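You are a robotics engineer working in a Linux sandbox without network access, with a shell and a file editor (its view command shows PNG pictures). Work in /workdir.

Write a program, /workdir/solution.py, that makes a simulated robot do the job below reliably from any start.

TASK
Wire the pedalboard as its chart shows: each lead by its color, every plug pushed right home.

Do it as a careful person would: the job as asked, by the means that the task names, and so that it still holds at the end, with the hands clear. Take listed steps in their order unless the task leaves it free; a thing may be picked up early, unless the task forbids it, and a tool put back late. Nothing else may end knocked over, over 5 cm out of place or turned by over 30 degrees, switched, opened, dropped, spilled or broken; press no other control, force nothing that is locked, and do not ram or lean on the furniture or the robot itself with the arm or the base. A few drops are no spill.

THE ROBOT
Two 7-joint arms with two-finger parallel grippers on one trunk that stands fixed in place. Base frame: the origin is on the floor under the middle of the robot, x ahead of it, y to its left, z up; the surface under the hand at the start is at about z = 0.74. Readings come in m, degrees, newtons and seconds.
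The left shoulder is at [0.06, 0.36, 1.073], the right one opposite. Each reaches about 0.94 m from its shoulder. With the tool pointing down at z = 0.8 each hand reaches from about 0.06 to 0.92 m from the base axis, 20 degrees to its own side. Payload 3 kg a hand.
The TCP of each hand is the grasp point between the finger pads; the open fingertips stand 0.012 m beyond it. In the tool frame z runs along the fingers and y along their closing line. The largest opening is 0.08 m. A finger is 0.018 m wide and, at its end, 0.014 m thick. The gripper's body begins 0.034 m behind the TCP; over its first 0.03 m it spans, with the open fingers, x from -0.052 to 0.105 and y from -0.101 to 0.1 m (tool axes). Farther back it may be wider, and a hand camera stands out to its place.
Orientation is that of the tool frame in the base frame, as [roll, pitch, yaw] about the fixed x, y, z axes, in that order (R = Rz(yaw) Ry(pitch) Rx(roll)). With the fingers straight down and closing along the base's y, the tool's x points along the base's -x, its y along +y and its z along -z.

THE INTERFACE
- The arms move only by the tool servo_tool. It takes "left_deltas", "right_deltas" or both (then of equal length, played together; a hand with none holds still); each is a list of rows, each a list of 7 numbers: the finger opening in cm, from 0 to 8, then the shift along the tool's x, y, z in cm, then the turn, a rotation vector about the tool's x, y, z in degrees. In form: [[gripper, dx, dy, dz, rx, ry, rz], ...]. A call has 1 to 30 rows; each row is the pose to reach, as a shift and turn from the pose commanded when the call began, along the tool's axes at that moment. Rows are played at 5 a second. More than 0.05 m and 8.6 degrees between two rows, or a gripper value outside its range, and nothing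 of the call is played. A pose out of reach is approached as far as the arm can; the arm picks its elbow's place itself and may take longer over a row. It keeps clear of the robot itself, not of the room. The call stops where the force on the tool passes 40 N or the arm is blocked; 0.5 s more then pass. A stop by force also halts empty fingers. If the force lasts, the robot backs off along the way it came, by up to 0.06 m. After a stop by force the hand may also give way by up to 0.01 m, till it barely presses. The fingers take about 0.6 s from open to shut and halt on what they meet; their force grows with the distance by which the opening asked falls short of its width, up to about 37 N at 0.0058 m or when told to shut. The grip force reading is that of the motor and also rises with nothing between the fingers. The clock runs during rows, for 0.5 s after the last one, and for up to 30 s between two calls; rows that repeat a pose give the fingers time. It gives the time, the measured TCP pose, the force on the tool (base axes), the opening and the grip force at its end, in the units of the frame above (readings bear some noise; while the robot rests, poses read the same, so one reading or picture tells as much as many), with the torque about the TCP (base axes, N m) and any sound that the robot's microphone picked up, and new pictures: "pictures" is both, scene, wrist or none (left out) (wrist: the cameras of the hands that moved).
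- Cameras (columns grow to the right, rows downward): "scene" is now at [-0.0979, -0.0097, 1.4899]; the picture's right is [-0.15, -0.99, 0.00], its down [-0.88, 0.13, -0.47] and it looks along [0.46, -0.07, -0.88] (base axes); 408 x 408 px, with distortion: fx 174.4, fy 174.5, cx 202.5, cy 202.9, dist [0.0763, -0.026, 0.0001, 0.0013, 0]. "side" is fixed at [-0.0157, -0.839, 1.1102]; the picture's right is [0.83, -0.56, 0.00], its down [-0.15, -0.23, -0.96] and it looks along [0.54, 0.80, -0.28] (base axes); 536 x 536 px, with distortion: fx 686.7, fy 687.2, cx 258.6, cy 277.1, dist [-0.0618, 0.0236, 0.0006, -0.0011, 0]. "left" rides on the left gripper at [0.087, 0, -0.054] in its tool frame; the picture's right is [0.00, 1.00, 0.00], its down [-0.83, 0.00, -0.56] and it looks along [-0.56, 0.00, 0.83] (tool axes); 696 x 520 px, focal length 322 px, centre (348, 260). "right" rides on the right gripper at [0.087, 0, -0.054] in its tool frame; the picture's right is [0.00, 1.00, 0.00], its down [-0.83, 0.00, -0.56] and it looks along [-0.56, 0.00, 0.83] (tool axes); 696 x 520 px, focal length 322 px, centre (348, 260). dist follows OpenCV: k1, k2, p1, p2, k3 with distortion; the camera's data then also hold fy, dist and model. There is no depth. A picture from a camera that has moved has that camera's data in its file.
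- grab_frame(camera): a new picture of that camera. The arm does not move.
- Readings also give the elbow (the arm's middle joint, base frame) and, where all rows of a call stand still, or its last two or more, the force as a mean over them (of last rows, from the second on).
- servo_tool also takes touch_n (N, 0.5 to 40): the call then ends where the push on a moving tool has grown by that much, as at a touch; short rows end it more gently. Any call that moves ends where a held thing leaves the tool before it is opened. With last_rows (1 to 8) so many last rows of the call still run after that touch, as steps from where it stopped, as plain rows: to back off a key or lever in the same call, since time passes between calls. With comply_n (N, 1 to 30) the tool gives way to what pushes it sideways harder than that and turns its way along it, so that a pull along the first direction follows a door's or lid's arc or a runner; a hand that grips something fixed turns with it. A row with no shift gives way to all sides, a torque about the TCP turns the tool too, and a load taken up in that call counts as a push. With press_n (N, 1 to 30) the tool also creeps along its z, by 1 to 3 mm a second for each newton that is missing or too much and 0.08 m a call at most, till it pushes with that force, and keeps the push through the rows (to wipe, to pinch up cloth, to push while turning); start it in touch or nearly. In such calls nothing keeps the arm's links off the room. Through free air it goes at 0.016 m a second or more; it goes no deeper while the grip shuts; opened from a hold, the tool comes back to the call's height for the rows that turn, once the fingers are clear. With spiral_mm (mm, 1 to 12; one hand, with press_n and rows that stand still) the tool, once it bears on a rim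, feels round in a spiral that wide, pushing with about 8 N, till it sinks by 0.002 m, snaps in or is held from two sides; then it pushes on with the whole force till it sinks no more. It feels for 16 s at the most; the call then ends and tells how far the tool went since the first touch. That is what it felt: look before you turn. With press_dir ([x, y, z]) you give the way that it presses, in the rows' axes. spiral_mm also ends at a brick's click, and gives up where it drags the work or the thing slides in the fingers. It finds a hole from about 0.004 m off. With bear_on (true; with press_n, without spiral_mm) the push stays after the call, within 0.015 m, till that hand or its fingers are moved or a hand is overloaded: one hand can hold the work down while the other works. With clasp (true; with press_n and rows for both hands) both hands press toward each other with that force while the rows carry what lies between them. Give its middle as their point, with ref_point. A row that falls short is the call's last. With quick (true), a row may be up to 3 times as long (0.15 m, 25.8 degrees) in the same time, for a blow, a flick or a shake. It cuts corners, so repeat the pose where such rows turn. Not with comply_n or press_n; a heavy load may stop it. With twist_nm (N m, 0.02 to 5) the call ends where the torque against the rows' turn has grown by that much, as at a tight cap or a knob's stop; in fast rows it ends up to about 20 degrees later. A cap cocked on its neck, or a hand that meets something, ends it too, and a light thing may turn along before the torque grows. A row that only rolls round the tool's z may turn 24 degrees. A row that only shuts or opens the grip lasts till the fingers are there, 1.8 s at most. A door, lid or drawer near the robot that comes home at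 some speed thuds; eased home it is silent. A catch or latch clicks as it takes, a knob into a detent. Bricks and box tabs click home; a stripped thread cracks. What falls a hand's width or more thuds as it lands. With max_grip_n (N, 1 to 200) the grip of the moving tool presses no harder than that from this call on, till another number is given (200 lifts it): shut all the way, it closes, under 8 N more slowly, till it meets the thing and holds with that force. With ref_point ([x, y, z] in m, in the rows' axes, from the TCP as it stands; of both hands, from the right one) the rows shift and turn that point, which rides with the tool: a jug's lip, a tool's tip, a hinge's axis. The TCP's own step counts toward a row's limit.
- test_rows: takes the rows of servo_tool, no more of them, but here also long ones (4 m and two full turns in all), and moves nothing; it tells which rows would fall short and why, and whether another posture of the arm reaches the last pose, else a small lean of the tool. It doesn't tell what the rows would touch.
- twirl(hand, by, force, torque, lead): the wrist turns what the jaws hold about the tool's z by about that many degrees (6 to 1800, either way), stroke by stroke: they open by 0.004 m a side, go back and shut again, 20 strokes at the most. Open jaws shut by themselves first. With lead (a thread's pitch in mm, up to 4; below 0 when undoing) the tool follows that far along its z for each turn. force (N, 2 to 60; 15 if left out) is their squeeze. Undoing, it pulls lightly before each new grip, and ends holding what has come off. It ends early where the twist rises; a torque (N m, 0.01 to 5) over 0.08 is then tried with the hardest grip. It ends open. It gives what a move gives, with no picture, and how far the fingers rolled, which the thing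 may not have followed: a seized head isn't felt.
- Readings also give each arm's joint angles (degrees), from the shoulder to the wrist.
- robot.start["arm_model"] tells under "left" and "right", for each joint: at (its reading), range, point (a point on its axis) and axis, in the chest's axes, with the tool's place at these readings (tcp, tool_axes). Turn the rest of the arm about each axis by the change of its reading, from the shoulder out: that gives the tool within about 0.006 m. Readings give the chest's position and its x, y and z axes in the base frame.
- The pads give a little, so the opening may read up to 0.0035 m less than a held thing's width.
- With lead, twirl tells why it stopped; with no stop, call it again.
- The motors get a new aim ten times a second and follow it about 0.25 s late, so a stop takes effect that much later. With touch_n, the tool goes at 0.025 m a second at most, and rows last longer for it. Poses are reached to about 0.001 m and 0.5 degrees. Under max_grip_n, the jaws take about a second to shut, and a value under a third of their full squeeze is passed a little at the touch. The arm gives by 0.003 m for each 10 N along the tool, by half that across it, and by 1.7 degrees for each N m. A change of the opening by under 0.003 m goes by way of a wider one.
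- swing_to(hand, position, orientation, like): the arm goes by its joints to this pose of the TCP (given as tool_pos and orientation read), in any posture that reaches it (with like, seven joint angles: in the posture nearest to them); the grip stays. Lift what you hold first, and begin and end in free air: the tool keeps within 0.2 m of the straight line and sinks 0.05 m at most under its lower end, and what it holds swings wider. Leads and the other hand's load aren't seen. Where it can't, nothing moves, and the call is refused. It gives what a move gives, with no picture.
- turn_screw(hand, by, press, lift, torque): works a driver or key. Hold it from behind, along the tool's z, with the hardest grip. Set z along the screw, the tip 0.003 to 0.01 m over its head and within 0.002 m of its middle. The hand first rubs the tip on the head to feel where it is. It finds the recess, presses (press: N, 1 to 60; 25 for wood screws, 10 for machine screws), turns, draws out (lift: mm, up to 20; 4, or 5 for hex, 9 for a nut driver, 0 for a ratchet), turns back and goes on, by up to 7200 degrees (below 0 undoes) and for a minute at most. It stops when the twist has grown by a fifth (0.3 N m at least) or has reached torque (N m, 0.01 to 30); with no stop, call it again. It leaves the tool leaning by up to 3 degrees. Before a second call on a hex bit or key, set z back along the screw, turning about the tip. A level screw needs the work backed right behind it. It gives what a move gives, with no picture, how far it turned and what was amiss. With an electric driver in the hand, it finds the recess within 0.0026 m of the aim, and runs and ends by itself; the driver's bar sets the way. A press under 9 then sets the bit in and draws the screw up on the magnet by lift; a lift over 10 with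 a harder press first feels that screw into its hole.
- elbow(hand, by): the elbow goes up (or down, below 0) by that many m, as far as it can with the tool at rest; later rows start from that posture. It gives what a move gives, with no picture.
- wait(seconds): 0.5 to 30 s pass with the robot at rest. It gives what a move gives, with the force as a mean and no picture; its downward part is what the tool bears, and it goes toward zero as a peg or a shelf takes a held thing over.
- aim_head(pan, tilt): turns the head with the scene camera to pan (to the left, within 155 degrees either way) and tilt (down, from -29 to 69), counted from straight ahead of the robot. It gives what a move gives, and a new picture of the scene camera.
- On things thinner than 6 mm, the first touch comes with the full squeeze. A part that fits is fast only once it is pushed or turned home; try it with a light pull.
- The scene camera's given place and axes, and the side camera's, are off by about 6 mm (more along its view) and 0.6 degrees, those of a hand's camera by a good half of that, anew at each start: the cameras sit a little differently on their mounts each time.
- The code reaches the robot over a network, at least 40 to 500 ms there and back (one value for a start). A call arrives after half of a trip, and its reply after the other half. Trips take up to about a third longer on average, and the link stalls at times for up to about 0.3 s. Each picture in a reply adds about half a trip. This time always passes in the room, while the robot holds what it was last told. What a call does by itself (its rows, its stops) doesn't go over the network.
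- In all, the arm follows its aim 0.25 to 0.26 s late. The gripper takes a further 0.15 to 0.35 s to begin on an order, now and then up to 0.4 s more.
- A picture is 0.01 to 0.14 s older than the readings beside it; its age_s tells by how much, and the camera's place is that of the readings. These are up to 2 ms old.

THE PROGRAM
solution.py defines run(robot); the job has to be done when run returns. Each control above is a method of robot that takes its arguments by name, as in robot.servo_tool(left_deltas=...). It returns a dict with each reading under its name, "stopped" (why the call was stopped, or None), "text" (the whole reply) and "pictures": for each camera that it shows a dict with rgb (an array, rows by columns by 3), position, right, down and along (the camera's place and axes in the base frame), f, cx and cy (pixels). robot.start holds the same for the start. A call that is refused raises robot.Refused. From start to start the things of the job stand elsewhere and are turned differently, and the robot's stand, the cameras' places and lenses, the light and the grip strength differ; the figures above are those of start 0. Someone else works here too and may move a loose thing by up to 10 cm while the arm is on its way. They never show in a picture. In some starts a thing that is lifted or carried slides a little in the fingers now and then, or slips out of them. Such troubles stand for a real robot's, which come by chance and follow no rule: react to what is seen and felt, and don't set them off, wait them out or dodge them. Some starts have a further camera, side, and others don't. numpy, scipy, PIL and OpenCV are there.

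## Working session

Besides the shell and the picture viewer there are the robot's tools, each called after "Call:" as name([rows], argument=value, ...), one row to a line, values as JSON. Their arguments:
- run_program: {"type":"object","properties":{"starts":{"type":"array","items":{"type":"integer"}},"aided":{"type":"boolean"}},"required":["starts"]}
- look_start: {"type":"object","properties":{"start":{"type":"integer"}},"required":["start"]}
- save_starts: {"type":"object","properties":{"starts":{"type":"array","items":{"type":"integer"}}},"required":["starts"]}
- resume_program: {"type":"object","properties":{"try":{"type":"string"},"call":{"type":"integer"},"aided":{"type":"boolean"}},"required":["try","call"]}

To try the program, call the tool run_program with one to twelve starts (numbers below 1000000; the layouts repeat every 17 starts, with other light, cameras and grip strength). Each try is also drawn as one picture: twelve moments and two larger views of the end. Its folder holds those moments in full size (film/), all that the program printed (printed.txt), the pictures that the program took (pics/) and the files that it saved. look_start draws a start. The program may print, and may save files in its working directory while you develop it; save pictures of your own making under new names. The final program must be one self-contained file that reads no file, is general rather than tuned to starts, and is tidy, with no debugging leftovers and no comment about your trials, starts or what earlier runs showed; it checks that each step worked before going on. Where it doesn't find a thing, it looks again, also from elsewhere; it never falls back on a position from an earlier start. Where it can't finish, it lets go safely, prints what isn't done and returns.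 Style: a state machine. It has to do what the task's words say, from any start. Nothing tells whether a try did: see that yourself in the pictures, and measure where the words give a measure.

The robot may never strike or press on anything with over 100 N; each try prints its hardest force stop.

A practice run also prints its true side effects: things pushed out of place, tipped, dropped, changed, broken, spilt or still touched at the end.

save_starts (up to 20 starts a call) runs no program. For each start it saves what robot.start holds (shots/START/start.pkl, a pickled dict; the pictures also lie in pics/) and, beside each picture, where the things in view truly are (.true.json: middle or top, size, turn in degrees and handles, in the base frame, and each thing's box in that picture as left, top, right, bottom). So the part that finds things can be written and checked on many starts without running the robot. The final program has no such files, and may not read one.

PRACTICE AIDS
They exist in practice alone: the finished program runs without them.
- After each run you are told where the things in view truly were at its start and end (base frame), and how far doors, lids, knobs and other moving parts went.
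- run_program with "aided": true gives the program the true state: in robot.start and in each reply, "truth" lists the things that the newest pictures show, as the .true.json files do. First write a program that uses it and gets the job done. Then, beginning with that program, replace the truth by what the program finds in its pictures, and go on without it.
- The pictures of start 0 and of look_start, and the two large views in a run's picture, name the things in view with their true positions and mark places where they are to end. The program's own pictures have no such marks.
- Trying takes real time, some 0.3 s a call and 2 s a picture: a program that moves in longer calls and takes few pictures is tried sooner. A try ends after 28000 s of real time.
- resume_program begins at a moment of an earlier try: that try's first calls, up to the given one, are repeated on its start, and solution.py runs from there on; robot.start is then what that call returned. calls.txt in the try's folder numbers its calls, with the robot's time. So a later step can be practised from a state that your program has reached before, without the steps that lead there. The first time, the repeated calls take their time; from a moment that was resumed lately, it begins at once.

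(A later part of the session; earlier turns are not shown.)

View /workdir/view/a.png

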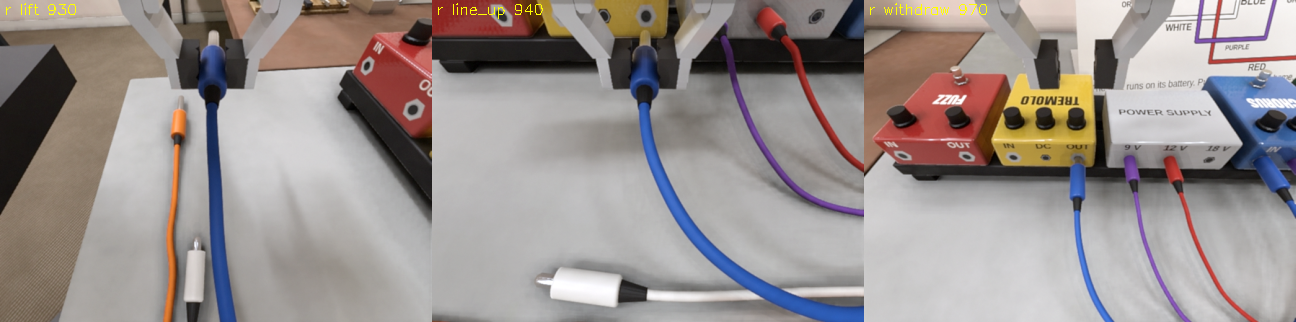

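```bash
cd /workdir && wc -l src/*.py && cat src/p_plan.py
```

```text
   226 src/a_head.py
   122 src/b_board.py
    42 src/c_chart.py
   212 src/d_plugs.py
   107 src/e_held.py
   155 src/f_table.py
   220 src/m_arms.py
   176 src/n_grasps.py
   147 src/o_ways.py
   223 src/p_plan.py
   534 src/q_job.py
    53 src/z_tail.py
  2217 total


# ---------------------------------------------------------------- choosing what to do next

SIDE = {"left": 1.0, "right": -1.0}
OTHER = {"left": "right", "right": "left"}
TRAVEL_Z = 0.89
CARRY_Z = TABLE_Z + CARRY_HEIGHT
HOVER_Z = 0.82
FAIR_COST = 8.0


@dataclass
class Errand:
    """One plug on its way to a jack, or, if not `direct`, only to a better place on the table.

    It is `adrift` once it is unknown where the lead's tail lies.
    """
    hand: str
    grasp: Grasp
    jack: int
    direct: bool
    lap: float = 0.0
    unplug: bool = False
    hold: np.ndarray = None
    origin: Pose = None
    misses: int = 0
    adrift: bool = False

    @property
    def plug(self):
        return self.grasp.plug


def top_view(grasp):
    """The pose that has the hand's camera right above the grasp."""
    return Pose(grasp.point + 0.07 * direction(grasp.pose.yaw), grasp.pose.yaw, -15.0).at_height(TRAVEL_Z)


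def at_jack(board, jack, gap=0.0, tilt=TILTS[0]):
    return Pose(board.to_base([-0.012 - gap, JACK_Y[jack], 0.007]), board.yaw, tilt)


class Planner:
    """Weighs the errands that the table allows.

    `failures` are the errands that went wrong so far, and `gone` holds the ways that each lead has gone.
    """

    def __init__(self, table, wiring, chains, failures, gone):
        self.table, self.board, self.wiring, self.chains = table, table.board, wiring, chains
        self.failures, self.gone = failures, gone
        for colour in wiring:
            table.find_plugs(colour, len(self.open_jacks(colour)))

    def open_jacks(self, colour):
        return [jack for jack in self.wiring[colour] if jack not in self.table.plugged]

    def other_jack(self, colour, jack):
        return sum(self.wiring[colour]) - jack

    def setbacks(self, colour):
        return sum(failure.plug.colour == colour for failure in self.failures)

    def ranked(self, grasps):
        """The best grasp of each kind and skew, those like earlier failures at a higher cost."""
        def cost(grasp):
            return grasp.cost + 3.0 * sum(grasp.like(failure.grasp) for failure in self.failures)
        best = {}
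        for grasp in sorted((replace(grasp, cost=cost(grasp)) for grasp in grasps), key=lambda grasp: grasp.cost):
            best.setdefault((grasp.kind, grasp.skew), grasp)
        return list(best.values())

    def tail_of(self, plug):
        others = [other for other in self.table.plugs[plug.colour] if not other.same_as(plug)]
        if others:
            return max(others, key=lambda other: np.linalg.norm(other.centre - plug.centre))
        return self.table.plug_at_end(plug.colour, self.table.cable_of(plug))

    @remembered
    def reach_cost(self, colour, jack, x, y, yaw):
        """How hard it would be for the arms to fetch a plug from about this spot of the board's frame."""
        plug = Plug(colour, self.board.to_base([x - 0.015, y, LEAD_SHAPE[colour].radius - JACK_HEIGHT]), self.board.yaw + yaw)
        grasp = Grasp("body", plug, plug.centre, grasp_pose(self.board, plug.centre, plug.yaw, TILTS[0]), 0.03)
        return min((extra for extra, _ in self.errands(grasp, jack)), default=8.0)

    def first_way(self, plug, jack, start, goal, hand=None, adrift=False):
        """The best way for a loose lead's first plug that is not like an earlier one, and that this hand, if named, can go."""
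        colour, second, best = plug.colour, self.other_jack(plug.colour, jack), Way(30.0, [])
        pinned = adrift or not self.loose(colour) or self.setbacks(colour) > 0 or self.table.pinned(colour)
        for way in first_ways(self.table, self.tail_of(plug), start, goal, (jack, second), pinned):
            if way.cost + 0.2 > best.cost:
                break
            cost = way.cost + self.reach_cost(colour, second, *(0.02 * np.round(way.spot / 0.02)), 15.0 * round(way.yaw / 15.0))
            cost += 4.0 * sum(way.likeness(earlier) for earlier in self.gone[colour])
            if cost < best.cost and (not hand or self.chains[hand].strain(way.vias[::-1]) < 0.9):
                best = replace(way, cost=cost)
        return best

    @remembered
    def way_cost(self, plug, jack, hand=None):
        if not self.loose(plug.colour):
            return 0.0
        return self.first_way(plug, jack, Pose(plug.centre, plug.yaw), at_jack(self.board, jack, 0.06), hand).cost

    def loose(self, colour):
        return len(self.open_jacks(colour)) == 2

    def pile(self, colour, beneath=()):
        """This lead, after the loose ones that lie on it."""
        uppers = [other for other in self.wiring if other not in (colour, *beneath)
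                  and self.loose(other) and self.loose(colour) and self.table.lies_on(other, colour)]
        return [lead for upper in uppers for lead in self.pile(upper, (colour, *beneath))] + [colour]

    def nested(self, colour):
        """True if this lead's jacks lie between those of another."""
        return any(min(jacks) < min(self.wiring[colour]) and max(self.wiring[colour]) < max(jacks) for jacks in self.wiring.values())

    def lead_order(self, begun):
        """A lead that was begun comes first, then a nested one, then those nearest to the board; one that gives trouble waits."""
        def urgency(colour):
            nearest = min((-self.board.to_board(plug.centre)[0] for plug in self.table.plugs[colour]), default=1.0)
            return self.loose(colour), colour != begun, not self.nested(colour), nearest
        order = [lead for colour in sorted(filter(self.open_jacks, self.wiring), key=urgency) for lead in self.pile(colour)]
        return sorted(dict.fromkeys(order), key=lambda colour: self.setbacks(colour) // 3)

    @remembered
    def choices(self, colour):
        """The grasps for the next plug of this lead, each with its rank and its jack, the best first."""
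        table, board, jacks, choices = self.table, self.board, self.open_jacks(colour), []
        plugs, first = table.plugs[colour], self.other_jack(colour, jacks[0])
        if len(jacks) == 1 and not plugs:
            plugs = [table.plug_at_end(colour, table.cable_from(first))]
        for plug in plugs:
            spot, yaw = board.to_board(plug.centre)[:2], wrap(plug.yaw - board.yaw)
            plug = replace(plug, yaw=board.yaw + (turn_left(spot, yaw, first, jacks[0]) if len(jacks) == 1 else yaw))
            options, cable = Grasps(plug, table), table.cable_of(plug)
            grasps = self.ranked(options.of_body() + options.of_cable(cable) + options.rakes(cable))
            for jack in jacks:
                rank = self.way_cost(plug, jack)
                dev("  ", colour, jack, plug_text(board, plug), "%.1f" % rank, grasp_text(grasps[0]) if grasps else None)  #DEV
                choices += [(rank + grasp.cost, grasp, jack) for grasp in grasps]
        return sorted(choices, key=lambda choice: choice[0])

    def errands(self, grasp, jack):
        """The errands of the hands that can do this grasp, each with what it adds to the rank."""
        laps = [0.0, -360.0 * np.sign(grasp.pose.yaw)] if abs(grasp.pose.yaw) > 130 else [0.0]
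        for hand, lap in itertools.product(HANDS, laps):
            turned = grasp.turned(lap)
            strain = self.chains[hand].strain([turned.pose, top_view(turned)])
            if strain < 1.0:
                plugging = [at_jack(self.board, jack, gap, max(grasp.pose.tilt - grasp.plug.pitch, TILTS[0])) for gap in (0.0, 0.04)]
                direct = grasp.kind == "body" and not lap and self.chains[hand].strain(plugging) < 1.0
                detour = grasp.kind == "body" and not direct
                failed = sum(failure.hand == hand and failure.plug.same_as(grasp.plug) for failure in self.failures)
                yield 3.0 * detour + strain ** 2 + 1.0 * failed, Errand(hand, turned, jack, direct, lap)

    @remembered
    def best_errand(self, colour, most_cost):
        least, best = np.inf, None
        for rank, grasp, jack in self.choices(colour):
            for extra, errand in self.errands(grasp, jack) if rank + 0.2 < least and grasp.cost < most_cost else ():
                if errand.direct and rank + extra < least:
                    extra += self.way_cost(grasp.plug, jack, errand.hand) - self.way_cost(grasp.plug, jack)
                if rank + extra < least:
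                    least, best = rank + extra, errand
        return best

    def next_errand(self, begun):
        """The best errand of the first lead that has a fair one, or else of the first that has any."""
        order = self.lead_order(begun)
        dev("   order", order)  #DEV
        errands = (self.best_errand(colour, most_cost) for most_cost in (FAIR_COST, np.inf) for colour in order)
        return next(filter(None, errands), None)

    def way(self, errand, start, goal, to_jack):
        """The poses through which the held plug goes from start to goal."""
        colour, board = errand.plug.colour, self.board
        first = self.other_jack(colour, errand.jack)
        if first in self.table.plugged:
            bend = final_bend(first, errand.jack) + start.yaw - errand.lap - board.yaw
            return u_turn(board, CABLE_LENGTH[colour], start, goal, bend)
        if not (to_jack or errand.adrift):
            return [goal]
        way = self.first_way(errand.plug, errand.jack, start, goal, errand.hand, errand.adrift)
        self.gone[colour] += [way] if way.vias else []
        if way.vias: dev("   via", board.to_board(way.vias[1].position) * 1000 + [0, 0, 46], "tail", way.spot * 1000, round(way.yaw), "c%.1f" % way.cost, "low", board.to_board(way.vias[2].position)[:2] * 1000, round(way.vias[2].yaw - board.yaw))  #DEV
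        return [*way.vias, goal]

    def resting_place(self, errand, here):
        """A pose that lays the held plug on a clear spot from which it can go to its jack; None if there is none."""
        plug, board, ahead = errand.plug, self.board, errand.hold[0]
        first = self.other_jack(plug.colour, errand.jack)
        poses = grid(np.arange(-0.25, -0.085, 0.01), np.arange(-0.3, 0.301, 0.015), np.arange(-150.0, 151.0, 20.0)).reshape(-1, 3)
        spots, yaws = poses[:, :2], poses[:, 2]
        fingers = spots - ahead * level(yaws)
        margins = self.table.at(self.table.margin, board.to_base(poses * [1, 1, 0]))
        costs = (spot_costs(self.table, self.table.crowding(plug, 0.005), spots, yaws)
                 + 0.012 * np.maximum(np.abs(yaws) - 70, 0) + 2.0 * ramp(margins, 0.07, 0.03)
                 + 6.0 * np.linalg.norm(fingers - board.to_board(here.position)[:2], axis=1)
                 + (0.005 + 0.2 * abs(ahead)) * np.abs(yaws + board.yaw + errand.lap - here.yaw))
        for earlier in [errand, *self.failures]:
            costs += 2.0 * ramp(np.linalg.norm(spots - board.to_board(earlier.plug.centre)[:2], axis=1), 0.03, 0.01)
        if first in self.table.plugged:
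            length = CABLE_LENGTH[plug.colour] + plug.shape.cone + plug.shape.body / 2
            costs += 15.0 * np.linalg.norm(spots - root_at(first) - arc_end(length, final_bend(first, errand.jack) + yaws), axis=1)
            costs += 100.0 * (np.linalg.norm(fingers - root_at(first), axis=1) > 0.88 * (length - ahead))
        elif errand.adrift:
            tails = spots - lead_length(plug.colour) * level(yaws)
            costs += 0.1 * np.abs(np.abs(yaws) - 90.0) + 20.0 * ramp(np.abs(tails[:, 1]), 0.25, 0.4)
        else:
            away = spots - board.to_board(self.tail_of(plug).centre)[:2]
            costs += 0.04 * np.maximum(np.abs(wrap(yaws - bearing(away))) - 20.0, 0.0)
            costs += 4.0 * ramp(np.linalg.norm(away, axis=1) / lead_length(plug.colour), 0.95, 0.6)
        for index in np.argsort(costs)[:150:2]:
            again = Pose(board.to_base([*spots[index], 0.014 - JACK_HEIGHT]), board.yaw + yaws[index], TILTS[0])
            place = replace(again.at(board.to_base([*fingers[index], 0.0])), yaw=again.yaw + errand.lap, tilt=here.tilt)
            place = place.at_height(errand.origin.position[2])
            if (clearance(board, self.table.plugged, place, 0.04) > 0.012 and self.chains[errand.hand].strain([place]) < 1.0
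                    and any(chain.strain([again, at_jack(board, errand.jack)]) < 0.9 for chain in self.chains.values())):
                dev("   place", spots[index] * 1000, yaws[index], "%.1f" % costs[index])  #DEV
                return place
        return None
```

```bash
cd /workdir && sed -n 1,420p src/q_job.py
```

```text
# ---------------------------------------------------------------- the job

MOST_SURVEYS = 50
NOTHING_HELD = 0.0005
SURE_HOLD, FAIR_HOLD = 0.8, 0.5
LINE_UP_GAP = 0.03
AIM_HIGH = 0.0007
INSIDE = 0.0032
MOST_PRESSES = 3
MOST_TRIES = 4
MOST_FRESH_STARTS = 3
MOST_TROUBLES = 6

# Poses over the board: x, y (for the left hand), z, yaw and tilt.
CALIBRATION_VIEWS = ((-0.07, 0.12, 0.14, 0, 24), (-0.06, 0.10, 0.06, -40, 6), (-0.06, 0.06, 0.06, 40, 6),
                     (-0.04, 0.10, 0.06, 0, -14), (-0.06, 0.10, 0.045, 0, 4))
CHART_VIEWS = ((-0.02, 0.0, 0.33, 0, 28), (0.02, 0.03, 0.27, 0, 38), (-0.02, 0.06, 0.22, 0, 44))
LOOKOUTS = ((-0.085, 0.18, 0.2, 0, -22), (-0.06, 0.14, 0.26, 0, -12), (-0.13, 0.25, 0.16, 0, -26))


class Job:
    """The state machine. Each state is a method that returns the next one, or None at the end."""

    def __init__(self, robot):
        self.arms = Arms(robot)
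        self.board = None
        self.jack_z = {}
        self.wiring = {}
        self.plugged = {}
        self.unheard = set()
        self.seen_home = set()
        self.presses = collections.Counter()
        self.tries = collections.Counter()
        self.fresh_starts = collections.Counter()
        self.begun = None
        self.planner = None
        self.errand = None
        self.failures = []
        self.gone = collections.defaultdict(list)
        self.idle = 0
        self.visits = collections.Counter()

    def run(self):
        state = self.find_board
        while state:
            self.visits[state.__name__] += 1
            dev("== %s t=%.0f" % (state.__name__, self.arms.reading["time"]))  #DEV
            try:
                state = state()
            except (self.arms.robot.Refused, ValueError, IndexError) as trouble:
                dev("   !! TROUBLE", __import__("traceback").format_exc())  #DEV
                print("The step '%s' could not be carried out: %s" % (state.__name__, trouble))
                state = self.report if state == self.finish else self.recover

    # ------------------------------------------------------------ getting about

    def over_board(self, hand, x, y, z, yaw, tilt):
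        return Pose(self.board.to_base([x, y * SIDE[hand], z]), self.board.yaw + yaw * SIDE[hand], tilt)

    def travel(self, hand, goal):
        """Rises straight up, if need be, and goes through free air to the goal."""
        aim = self.arms.aim[hand]
        if np.abs(aim.values - goal.values).max() < 0.004:
            return True
        if aim.position[2] < TRAVEL_Z - 0.005:
            self.arms.move(hand, aim.at_height(TRAVEL_Z), touch_n=10.0)
        return self.arms.swing(hand, goal)

    def park(self, hand):
        return self.travel(hand, Pose(np.array([0.40, 0.70 * SIDE[hand], 1.04]), 0.0))

    def look_with_both(self, goals):
        """Takes the hands to their goals, the one first that is farther on the other's side, and gives their views."""
        arms = self.arms
        for hand in sorted(HANDS, key=lambda hand: arms.aim[hand].position[1] * SIDE[hand]):
            self.travel(hand, goals[hand])
        arms.opening = {hand: WIDEST for hand in HANDS}
        arms.move_both({hand: [arms.aim[hand]] for hand in HANDS}, look=True)
        return [arms.view(hand) for hand in HANDS]

    def shades(self, view):
        return Shades(view, self.board, dict(self.plugged))

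    # ------------------------------------------------------------ the board and its chart

    def find_board(self):
        attempt = self.visits["find_board"] - 1
        if attempt >= 6:
            return self.finish
        x, z = ((0.45, 1.04), (0.38, 1.1), (0.52, 1.0))[attempt % 3]
        views = self.look_with_both({hand: Pose(np.array([x, 0.02 + 0.19 * SIDE[hand], z]), 0.0, 8.0) for hand in HANDS})
        for view in views if not self.wiring else ():
            set_white(view)
        rough = locate_pedals(views)
        if rough is None:
            return self.find_board
        self.board, score = max((match_row(view, rough) for view in views), key=lambda match: match[1])
        dev("   row %.1f" % score)  #DEV
        return self.survey if self.wiring else self.calibrate

    def calibrate(self):
        """Finds how each hand's camera sits on its mount, and the board's exact pose, from the empty jacks."""
        arms = self.arms
        for hand in HANDS:
            self.park(OTHER[hand])
            views = []
            for place in CALIBRATION_VIEWS:
                arms.move(hand, self.over_board(hand, *place), look=True)
                views.append(arms.view(hand))
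            for reach in (0.012, 0.003):
                sightings = [(view, spot_jacks(view, self.board, reach)) for view in views]
                if sum(len(found) for _, found in sightings) < 12:
                    return self.find_board
                self.board, miss = adjust(sightings, self.board, arms.cameras[hand])
            dev(hand, "%.2f" % miss, sum(len(found) for _, found in sightings), self.board.origin * 1000, self.board.yaw, arms.cameras[hand].error[:3] * 1000)  #DEV
            if miss > 0.8:
                return self.find_board
            self.jack_z[hand] = self.board.origin[2]
        return self.study_chart

    def study_chart(self):
        for hand, place in itertools.product(HANDS[::-1], CHART_VIEWS):
            self.park(OTHER[hand])
            self.travel(hand, self.over_board(hand, *place))
            self.arms.move(hand, look=True)
            self.wiring = read_chart(self.arms.view(hand)) or {}
            if self.wiring:
                return self.survey
        return self.finish

    def follow_board(self, views, reach):
        """Corrects the board's pose by the empty jacks in these views. False if none shows."""
        sightings = [(view, spot_jacks(view, self.board, reach, self.plugged)) for view in views]
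        if not any(found for _, found in sightings):
            return False
        board, miss = adjust(sightings, self.board)
        dev("   jacks", [[i for i, _ in found] for _, found in sightings], "%.2f" % miss, (board.origin - self.board.origin) * 1000, "%.2f" % (board.yaw - self.board.yaw))  #DEV
        if miss < 1.5:
            self.board = Board(*board.origin[:2], self.board.origin[2], board.yaw)
        return miss < 1.5

    # ------------------------------------------------------------ choosing the next errand

    def survey(self):
        """Looks the table over from both sides and checks what is plugged in."""
        if self.idle > 2 * len(LOOKOUTS):
            return self.finish
        views = self.look_with_both({hand: self.over_board(hand, *LOOKOUTS[self.idle % len(LOOKOUTS)]) for hand in HANDS})
        if not self.follow_board(views, 0.008) and not self.idle:
            self.idle += len(LOOKOUTS)
            return self.find_board
        self.planner, self.errand = None, self.check_seats(views)
        if self.visits["survey"] > MOST_SURVEYS:
            return self.finish
        self.planner = Planner(Table([self.shades(view) for view in views]), self.wiring, self.arms.chains, self.failures, self.gone)
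        self.errand = self.errand or self.fresh_start() or self.planner.next_errand(self.begun)
        if self.errand:
            self.idle, self.begun, self.seen_home = 0, self.errand.plug.colour, set()
            self.tries[self.begun] += 1
            return self.approach
        self.idle += 1
        return self.finish if len(self.seen_home) == 2 * len(self.wiring) else self.survey

    def check_seats(self, views):
        """Notes which plugs are in their jacks. Gives an errand for one that stands out or was not heard to snap in."""
        outs = {jack: stands_out(views, self.board, jack) for jack in self.plugged}
        dev("   seats", {jack: None if out is None else round(1000 * out, 1) for jack, out in outs.items()})  #DEV
        for jack in {jack for view in views for jack, _ in spot_jacks(view, self.board, 0.0025)} & set(outs):
            if outs[jack] is None or outs[jack] > 0.006:
                dev("   !! jack", jack, "is empty")  #DEV
                del self.plugged[jack], outs[jack]
                self.seen_home.discard(jack)
        most_presses = MOST_PRESSES * (2 if len(self.plugged) == 2 * len(self.wiring) else 1)
        for jack, out in outs.items():
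            shape = JACKS[jack][2]
            if out is not None and out <= shape.play:
                self.seen_home.add(jack)
            if (jack in self.unheard or (out or 0.0) > shape.play) and self.presses[jack] < most_presses:
                self.presses[jack] += 1
                return self.seated_errand(jack, out or 0.0, unplug=self.presses[jack] % MOST_PRESSES == 2)
        return None

    def fresh_start(self):
        """An errand to draw a lead out again and lift it free, if its second plug is hard to get at."""
        for jack, colour in self.plugged.items():
            if self.planner.open_jacks(colour) and self.fresh_starts[colour] < MOST_FRESH_STARTS:
                if self.tries[colour] >= MOST_TRIES or not self.planner.best_errand(colour, FAIR_COST):
                    self.fresh_starts[colour] += 1
                    return self.seated_errand(jack, 0.0, unplug=True)
        return None

    def seated_errand(self, jack, out, unplug):
        shape = JACKS[jack][2]
        plug = Plug(self.plugged[jack], self.board.to_base([SINKS_IN - shape.body / 2 - out, JACK_Y[jack], 0.0]), self.board.yaw)
        point = plug.along(-0.003)
        grasp = Grasp("seated", plug, point, grasp_pose(self.board, point, plug.yaw, TILTS[0]), 2 * shape.radius + 0.005, 0.003)
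        return Errand(min(HANDS, key=lambda hand: self.arms.chains[hand].strain([grasp.pose])), grasp, jack, True, unplug=unplug)

    def failed(self):
        self.failures.append(self.errand)
        return self.withdraw

    # ------------------------------------------------------------ picking a plug up

    def approach(self):
        hand, grasp = self.errand.hand, self.errand.grasp
        dev("  >>", hand, grasp.plug.colour, self.errand.jack, self.errand.direct, plug_text(self.board, grasp.plug), grasp_text(grasp))  #DEV
        self.board = Board(*self.board.origin[:2], self.jack_z[hand], self.board.yaw)
        above = grasp.pose.at_height(TRAVEL_Z) if grasp.kind == "seated" else top_view(grasp)
        if not (self.park(OTHER[hand]) and self.travel(hand, above)):
            return self.failed
        return {"body": self.measure_plug, "seated": self.take}.get(grasp.kind, self.measure_cable)

    def hover(self, pose, **options):
        aim = self.arms.aim[self.errand.hand]
        return self.arms.move(self.errand.hand, pose.at_height(max(aim.position[2], HOVER_Z)), pose.at_height(HOVER_Z), **options)

    def measure_plug(self):
        """Finds the plug's pose from two close views, and the grasp that suits it."""
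        arms, errand, planner = self.arms, self.errand, self.planner
        hand, plug = errand.hand, errand.plug
        arms.move(hand, look=True)
        top = self.shades(arms.view(hand))
        seen = {colour: top.plugs(colour) if known else [] for colour, known in planner.table.plugs.items()}
        near = [found for found in seen[plug.colour] if found.same_as(plug)]
        if not near:
            return self.failed
        found = max(near, key=lambda found: found.score)
        if not self.hover(errand.grasp.pose.shifted(found.centre - plug.centre), look=True):
            return self.failed
        close = self.shades(arms.view(hand))
        plug = triangulate(replace(found, yaw=plug.yaw + wrap(found.yaw - plug.yaw)), [top, close])
        table = Table([top, close])
        table.plugs = {colour: merge_plugs([found for found in seen[colour] if found.score > 0.7] + known)
                       for colour, known in planner.table.plugs.items()}
        options = [grasp for grasp in planner.ranked(Grasps(plug, table).of_body())
                   if grasp.cost < errand.grasp.cost + 2.5 + 2.0 * planner.setbacks(plug.colour)
                   and abs(grasp.pose.yaw - errand.grasp.pose.yaw) < 45]
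        grasp = next((grasp for grasp in options if arms.chains[hand].strain([grasp.pose]) < 1.1), None)
        dev("   fit", plug_text(self.board, plug), grasp and grasp_text(grasp))  #DEV
        if plug.score < 0.5 or not grasp:
            return self.failed
        errand.grasp = grasp
        return self.take

    def measure_cable(self):
        """Checks from above that the cable still lies where it is to be taken."""
        errand, grasp = self.errand, self.errand.grasp
        self.arms.move(errand.hand, look=True)
        table = Table([self.shades(self.arms.view(errand.hand))])
        shifts = grid(*[np.arange(-0.006, 0.0061, 0.0005)] * 2, [0.0]).reshape(-1, 3)
        shares = table.at(cv2.GaussianBlur(table.lying[grasp.plug.colour], (0, 0), 1.5), grasp.point + shifts)
        best = (shares - 40 * np.linalg.norm(shifts, axis=1)).argmax()
        dev("   cable %.2f" % shares[best], shifts[best] * 1000)  #DEV
        if shares[best] < 0.3:
            return self.failed
        if grasp.kind == "cable":
            errand.grasp = replace(grasp, pose=grasp.pose.shifted(shifts[best]))
        return self.take

    def take(self):
        """Lowers the fingers round the lead and shuts them."""
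        arms, errand = self.arms, self.errand
        hand, grasp, plug = errand.hand, errand.grasp, errand.plug
        arms.opening[hand] = grasp.opening
        if not (self.hover(grasp.pose) and arms.settle(hand, grasp.pose.shifted(0.022 * UP), 0.0007, step=0.01, touch_n=6.0)):
            return self.failed
        descent = [arms.aim[hand].shifted(-depth * UP) for depth in np.linspace(0.016, 0.022, 6)]
        arms.move(hand, *descent, step=0.003, rest=1, touch_n=4.0)
        dev("   down", bool(arms.reading["stopped"]), (arms.frame(hand)[0] - grasp.pose.position) * 1000, arms.force(hand))  #DEV
        too_high = arms.pose(hand).position[2] - grasp.pose.position[2]
        if too_high > 0.0065:
            return self.failed
        if grasp.kind == "rake":
            return self.rake
        if too_high < -0.0003:
            arms.move(hand, arms.aim[hand].shifted(-too_high * UP))
        arms.shut(hand)
        errand.origin = arms.pose(hand)
        depth = (grasp.point - errand.origin.position) @ errand.origin.axes[:, 2]
        errand.hold = np.array([grasp.behind + 0.005 * (grasp.skew / 60) ** 2, 0.0, depth, plug.pitch - errand.origin.tilt])
        dev("   shut %.1f" % (1000 * arms.width(hand)), errand.hold * [1000, 1000, 1000, 1], arms.force(hand))  #DEV
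        if grasp.kind == "seated":
            if not self.holds_body():
                return self.release
            return self.unplug if errand.unplug else self.push_home
        if grasp.kind == "body" and NOTHING_HELD < arms.width(hand) < 0.0075:
            errand.hold[0] = plug.shape.body / 2 + plug.shape.cone
        elif not (self.holds_body() if grasp.kind == "body" else NOTHING_HELD < arms.width(hand) < 0.005):
            return self.put_back
        return self.lift if self.holds_body() else self.check_cable

    def check_cable(self):
        """Raises a pinched cable a little, to see that it is the right one."""
        arms, hand = self.arms, self.errand.hand
        raised = arms.move(hand, arms.aim[hand].shifted(0.02 * UP), step=0.005, touch_n=4.0, look=True)
        return self.lift if raised and pinched_colour(arms.view(hand)) == self.errand.plug.colour else self.put_back

    def holds_body(self):
        return abs(self.arms.width(self.errand.hand) - (2 * self.errand.plug.shape.radius - 0.0011)) < 0.0015

    def rake(self):
        """Draws a lead that lies too near the board away from it."""
        arms, hand = self.arms, self.errand.hand
        arms.move(hand, arms.aim[hand].shifted(-0.07 * self.board.axes[:, 0]), step=0.01, touch_n=8.0)
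        arms.move(hand, arms.aim[hand].shifted(0.012 * self.board.axes[:, 0] + 0.004 * UP), step=0.01, touch_n=8.0)
        return self.failed if arms.reading["stopped"] else self.withdraw

    def held_plug(self, pose):
        """Where the plug in the fingers is when the tool has this pose."""
        centre, axis = (pose.axes @ vector for vector in hold_frame(self.errand.hold))
        return replace(self.errand.plug, centre=pose.position + centre, yaw=bearing(axis), pitch=np.degrees(np.arcsin(axis[2])))

    def lift(self):
        """Draws the pin out from under the board, if it is there, lifts the plug and looks at how it is held."""
        arms, errand = self.arms, self.errand
        hand = errand.hand
        x, y, _ = self.board.to_board(self.held_plug(arms.aim[hand]).tip)
        overhang = 0.052 if any(abs(y - JACK_Y[jack]) < 0.016 for jack in self.plugged) else 0.016
        if self.holds_body() and x > -overhang:
            arms.move(hand, arms.aim[hand].shifted(0.001 * UP - (x + overhang) * self.board.axes[:, 0]), step=0.005, touch_n=6.0)
            errand.origin = arms.pose(hand)
        first = self.planner.other_jack(errand.plug.colour, errand.jack)
        slack = 0.015 * (first in self.plugged and not self.holds_body()) * unit(self.board.jack(first) - arms.aim[hand].position)
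        lifted = arms.move(hand, arms.aim[hand].shifted(slack).at_height(CARRY_Z), step=0.01, touch_n=6.0, look=True)
        view = arms.view(hand)
        dev("   lifted", lifted, "%.1f over %.2f" % (1000 * arms.width(hand), over_pads(view, errand.plug.colour)), arms.force(hand))  #DEV
        if arms.width(hand) < NOTHING_HELD:
            return self.failed
        if not lifted or over_pads(view, errand.plug.colour) > 0.25:
            return self.put_back
        if not self.holds_body():
            return self.lay_down
        agreed = self.note_hold(view, SURE_HOLD)
        fit = self.fit_to_insert() if agreed >= SURE_HOLD else agreed >= 0.9 * FAIR_HOLD
        return self.carry if errand.direct and fit else self.lay_down

    def note_hold(self, view, least_agreement):
        """Measures how the plug sits in the fingers, and notes it if the picture agrees so well. Gives how well it does."""
        hold, agreed = measure_hold(view, self.errand.plug.colour, self.errand.hold)
        dev("   hold", hold * [1000, 1000, 1000, 1], "%.2f" % agreed)  #DEV
        if agreed >= least_agreement:
            self.errand.hold = hold
        return agreed

    def fit_to_insert(self):
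        """True if the plug can be pushed home as it is held."""
        errand, shape = self.errand, self.errand.plug.shape
        room = clearance(self.board, set(self.plugged) - {errand.jack}, self.before_jack(-shape.pin), self.arms.width(errand.hand))
        return (length_on_pads(shape, errand.hold) > 0.007 and -30.0 < errand.hold[3] < 8.0 and room > 0.0008
                and self.arms.chains[errand.hand].strain([self.before_jack(0.0), self.before_jack(-shape.pin)]) < 1.1)

    # ------------------------------------------------------------ putting it down again

    def convey(self, goal, to_jack=False):
        """Carries the plug to above the goal. False if it snags or slips out."""
        arms, hand = self.arms, self.errand.hand
        start = arms.aim[hand].at_height(CARRY_Z)
        way = self.planner.way(self.errand, start, goal.at_height(CARRY_Z), to_jack)
        arrived = arms.move(hand, start, *way, step=0.02, swing=7.0, touch_n=8.0)
        dev("   conveyed", arrived, "%.1f" % (1000 * arms.width(hand)), arms.force(hand))  #DEV
        return arrived and arms.width(hand) > NOTHING_HELD

    def lay_down(self):
        """Lays the plug on a spot from which it is easier to take."""
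        place = self.planner.resting_place(self.errand, self.arms.aim[self.errand.hand])
        if place is None or not self.convey(place):
            return self.put_back
        self.set_down(place)
        return self.withdraw

    def put_back(self):
        arms, errand = self.arms, self.errand
        self.tries[errand.plug.colour] += 1
        if arms.width(errand.hand) > NOTHING_HELD and arms.aim[errand.hand].position[2] > errand.origin.position[2] + 0.003:
            arms.move(errand.hand, errand.origin.at_height(arms.aim[errand.hand].position[2]), step=0.02, swing=7.0, touch_n=8.0)
            self.set_down(arms.aim[errand.hand].at_height(errand.origin.position[2]))
        else:
            arms.move(errand.hand, opening=errand.grasp.opening, rest=3)
        return self.failed

    def set_down(self, place):
        arms, hand = self.arms, self.errand.hand
        arms.move(hand, place.shifted(0.001 * UP), step=0.005, touch_n=3.0)
        arms.move(hand, opening=arms.width(hand) + 0.012, rest=3)

    def withdraw(self):
        """Raises the empty hand, and sheds any cable that hangs on a finger."""
        arms, hand = self.arms, self.errand.hand
        for twist, aside in ((0.0, 0.0), (50.0, 0.0), (-50.0, 0.04), (-50.0, -0.08), (50.0, 0.04), (0.0, 0.0)):
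            if arms.aim[hand].position[2] > TRAVEL_Z - 0.005 and arms.width(hand) > 0.07:
                break
            risen = arms.move(hand, arms.aim[hand].at_height(TRAVEL_Z), step=0.01, touch_n=4.0, look=True)
            over = over_pads(arms.view(hand))
            dev("   risen", risen, "over %.2f" % over)  #DEV
            if risen and over < (0.25 if arms.width(hand) < 0.04 else 0.55):
                break
            slack = arms.aim[hand].shifted(-0.035 * UP if risen else -0.012 * UP)
            high = clearance(self.board, self.plugged, slack, WIDEST) > 0.003
            arms.move(hand, slack, opening=WIDEST if high else arms.opening[hand] + 0.003, step=0.01, touch_n=4.0, rest=3)
            shed = replace(slack, yaw=slack.yaw + twist).shifted(aside * slack.axes[:, 1])
            if arms.chains[hand].strain([shed]) < 1.0 and clearance(self.board, self.plugged, shed, arms.opening[hand]) > 0.003:
                arms.move(hand, shed, step=0.01, touch_n=4.0)
        return self.survey

    # ------------------------------------------------------------ plugging it in

    def before_jack(self, gap):
        """The tool's pose that has the pin in line with its jack, its tip this far before the pedal."""
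        target = self.board.to_base([-gap, JACK_Y[self.errand.jack], AIM_HIGH])
        pose = Pose(target, self.board.yaw, -self.errand.hold[3])
        return pose.shifted(target - self.held_plug(pose).tip)

    def depth(self):
        return self.board.to_board(self.held_plug(self.arms.pose(self.errand.hand)).tip)[0]

    def carry(self):
        goal = self.before_jack(LINE_UP_GAP)
```

```bash
cd /workdir && sed -n 420,540p src/q_job.py; cat src/z_tail.py
```

```text
        goal = self.before_jack(LINE_UP_GAP)
        return self.line_up if self.convey(goal, True) or self.errand.unplug and self.convey(goal) else self.put_back

    def line_up(self):
        """Brings the pin before its jack and measures both once more."""
        arms, hand = self.arms, self.errand.hand
        arrived = arms.move(hand, self.before_jack(LINE_UP_GAP), step=0.01, touch_n=8.0, look=True)
        view = arms.view(hand)
        if arms.width(hand) < NOTHING_HELD:
            return self.failed
        self.follow_board([view], 0.004)
        held = arrived and self.holds_body() and self.note_hold(view, FAIR_HOLD) >= FAIR_HOLD
        return self.enter if held and self.errand.misses < 3 and self.fit_to_insert() else self.give_up_jack

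    def give_up_jack(self):
        """Backs away from the jack; with a loose lead so far that its tail has slack, in case it has caught."""
        arms, errand = self.arms, self.errand
        self.failures.append(errand)
        errand.adrift = errand.plug.colour not in self.plugged.values()
        above = arms.aim[errand.hand].at_height(CARRY_Z)
        goals = [above.shifted(-back * self.board.axes[:, 0]) for back in (0.07, 0.035) if errand.adrift]
        goal = next((goal for goal in goals if arms.chains[errand.hand].strain([goal]) < 1.0), above)
        arms.move(errand.hand, goal, step=0.01, touch_n=8.0)
        return self.lay_down

    def push(self, depth, force, step):
        arms, hand = self.arms, self.errand.hand
        arms.move(hand, arms.aim[hand].shifted((depth - self.depth()) * self.board.axes[:, 0]), step=step, rest=2, touch_n=force)
        dev("   push", force, (self.board.to_board(self.held_plug(arms.pose(hand)).tip) - [0, JACK_Y[self.errand.jack], 0]) * 1000, arms.force(hand) @ self.board.axes, arms.heard, bool(arms.reading["stopped"]))  #DEV

    def enter(self):
        """Puts the pin into the jack, feeling round for it if it meets the rim."""
        arms, errand = self.arms, self.errand
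        hand, normal = errand.hand, self.board.axes[:, 0]
        if arms.settle(hand, self.before_jack(0.005), 0.0003, step=0.01, touch_n=6.0):
            self.push(max(0.006, errand.plug.shape.pin - 0.011), 8.0, 0.002)
            if arms.reading["stopped"] and self.depth() < 0.008 or self.depth() < INSIDE:
                arms.move(hand, rest=3, press_n=8.0, spiral_mm=5, press_dir=(arms.aim[hand].axes.T @ normal).tolist())
                arms.aim[hand] = arms.pose(hand)
                dev("   spiral %.1f" % (1000 * self.depth()), arms.force(hand) @ self.board.axes, arms.heard)  #DEV
            if self.depth() > INSIDE:
                return self.push_home
        errand.misses += 1
        arms.move(hand, arms.aim[hand].shifted(-(self.depth() + 0.012) * normal), step=0.005)
        return self.line_up

    def push_home(self):
        """Pushes till the plug snaps in or goes no farther, gently first."""
        arms, errand = self.arms, self.errand
        home, snapped = errand.plug.shape.pin + SINKS_IN, "snap" in arms.heard
        for beyond in (0.0045, 0.001, 0.001, 0.001):
            self.push(max(home, self.depth() + 0.002) + beyond, 30.0, 0.0015)
            snapped = snapped or "snap" in arms.heard
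            if snapped or np.linalg.norm(arms.force(errand.hand)) > 24.0 or self.depth() > home + 0.0015:
                break
        if errand.jack not in self.plugged:
            self.plugged[errand.jack], self.tries[errand.plug.colour] = errand.plug.colour, 0
            self.failures = [failure for failure in self.failures if failure.plug.colour != errand.plug.colour]
        self.unheard.discard(errand.jack)
        if errand.grasp.kind != "seated" and not snapped:
            self.unheard.add(errand.jack)
        arms.relax(errand.hand)
        return self.release

    def unplug(self):
        """Draws a plug out of its jack, so that its lead, or whatever is caught behind it, can come free."""
        arms, errand = self.arms, self.errand
        hand, normal = errand.hand, self.board.axes[:, 0]
        arms.move(hand, arms.aim[hand].shifted(-(self.depth() + LINE_UP_GAP) * normal), step=0.004, touch_n=22.0)
        if self.depth() > 0.0 or not self.holds_body():
            arms.relax(hand)
            return self.release
        del self.plugged[errand.jack]
        errand.origin = arms.aim[hand].shifted(-0.03 * normal - (JACK_HEIGHT - errand.plug.shape.radius) * UP)
        return self.line_up if errand.plug.colour in self.plugged.values() else self.carry

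    def release(self):
        self.arms.move(self.errand.hand, opening=2 * self.errand.plug.shape.radius + 0.004, rest=3)
        return self.withdraw

    # ------------------------------------------------------------ the end

    def recover(self):
        """Follows a step that could not be carried out: puts down what is held and looks anew."""
        self.idle += 1
        if self.visits["recover"] > MOST_TROUBLES or not self.wiring:
            return self.finish
        if not self.errand:
            return self.survey
        if self.arms.opening[self.errand.hand] > 0.0 or self.errand.origin is None:
            return self.failed
        return self.release if -0.01 < self.depth() < 0.04 else self.put_back

    def finish(self):
        """Lets go and takes the hands away."""
        for hand in HANDS:
            if self.arms.opening[hand] == 0.0:
                self.arms.move(hand, opening=self.arms.width(hand) + 0.005, rest=3)
            self.park(hand)
        return self.report

    def report(self):
        if not self.wiring:
            print("Not done: nothing is wired, since the board or its chart could not be made out.")
        elif len(self.seen_home) == 2 * len(self.wiring):
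            print("The pedalboard is wired as its chart shows.")
        for colour, jacks in self.wiring.items():
            for jack in sorted(set(jacks) - self.seen_home):
                fault = "was not seen to be right home in" if jack in self.plugged else "is not in"
                print("Not done: the %s lead's plug %s the jack %s." % (colour, fault, JACKS[jack][0]))
        return None


def run(robot):
    Job(robot).run()


import pickle as _pickle, sys as _sys
np.set_printoptions(precision=1, suppress=True, linewidth=200)
_LOG = []
_JOB = [None]
_view = Arms.view
def _logged(self, hand):
    v = _view(self, hand)
    f = _sys._getframe(1)
    while f.f_code.co_name.startswith('<') or f.f_code.co_name in ('shades', 'look_with_both'): f = f.f_back
    j = _JOB[0]; extra = {}
    if j:
        e = j.errand
        extra = dict(board=None if j.board is None else (*j.board.origin, j.board.yaw), plugged=dict(j.plugged), wiring=j.wiring)
        if e: extra.update(colour=e.plug.colour, plug=(*e.plug.centre, e.plug.yaw, e.plug.pitch), jack=e.jack, hold=None if e.hold is None else tuple(e.hold), grasp=(e.grasp.kind, *e.grasp.pose.values, e.grasp.opening))
    _LOG.append(dict(hand=hand, sum=int(v.rgb.sum()), tcp=v.tcp, axes=v.axes, opening=v.opening, tag=f.f_code.co_name, time=self.reading.get('time'),
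        given=(v.camera.given_place, v.camera.given_axes), error=v.camera.error, white=v.camera.white, extra=extra))
    _pickle.dump(_LOG, open('views.pkl', 'wb'))
    return v
Arms.view = _logged
_init = Job.__init__
def _new_init(self, robot):
    _init(self, robot); _JOB[0] = self; _pickle.dump(robot.start['arm_model'], open('model.pkl', 'wb'))
Job.__init__ = _new_init
def dev(*a):
    with open('log.txt', 'a') as f: print(*a, file=f)
def plug_text(board, p):
    c = board.to_board(p.centre) * 1000
    return '(d%.0f y%.0f h%.0f yaw%.0f p%.0f s%.2f)' % (-c[0], c[1], 1000 * (p.centre[2] - TABLE_Z), p.yaw - board.yaw, p.pitch, p.score)
def grasp_text(g):
    return '[%s skew%.0f tilt%.0f open%.0f behind%.0f z%.0f cost%.1f]' % (g.kind, g.skew, g.pose.tilt, 1000 * g.opening, 1000 * g.behind, 1000 * (g.pose.position[2] - TABLE_Z), g.cost)
_move_both = Arms.move_both
def _logged_move(self, goals, **kw):
    ok = _move_both(self, goals, **kw)
    st = self.reading['stopped']
    if not ok and not (st and ('as much as was asked' in st or 'spiral_mm' in kw)):
        dev('   !! move failed in', _sys._getframe(1).f_code.co_name, _sys._getframe(2).f_code.co_name, st,
            {h: (self.pose(h).values - g[-1].values) * [1000, 1000, 1000, 1, 1, 1] for h, g in goals.items()}, {h: np.round(self.reading[h + '_joint angles']) for h in goals})
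    return ok
Arms.move_both = _logged_move
def _resume(robot, run, upto=None):
    """dev: a Job with the calibration of an earlier try"""
    L = _STATE
    robot.start['pictures'] = robot.start.get('pictures') or {}
    for h in HANDS:
        if h not in robot.start['pictures']: robot.start['pictures'][h] = robot.grab_frame(camera=h)['pictures'][h]
    robot.start.setdefault('arm_model', L['arm_model'])
    j = Job(robot)
    for h in HANDS:
        c = j.arms.cameras[h]; c.given_place, c.given_axes = map(np.array, L[h]['given']); c.white = np.array(L[h]['white'], np.float32); c.correct(np.array(L[h]['error']))
    j.board = Board(*L['board']); j.jack_z = {h: j.board.origin[2] for h in HANDS}; j.wiring = L['wiring']; j.plugged = L['plugged']
    return j
```

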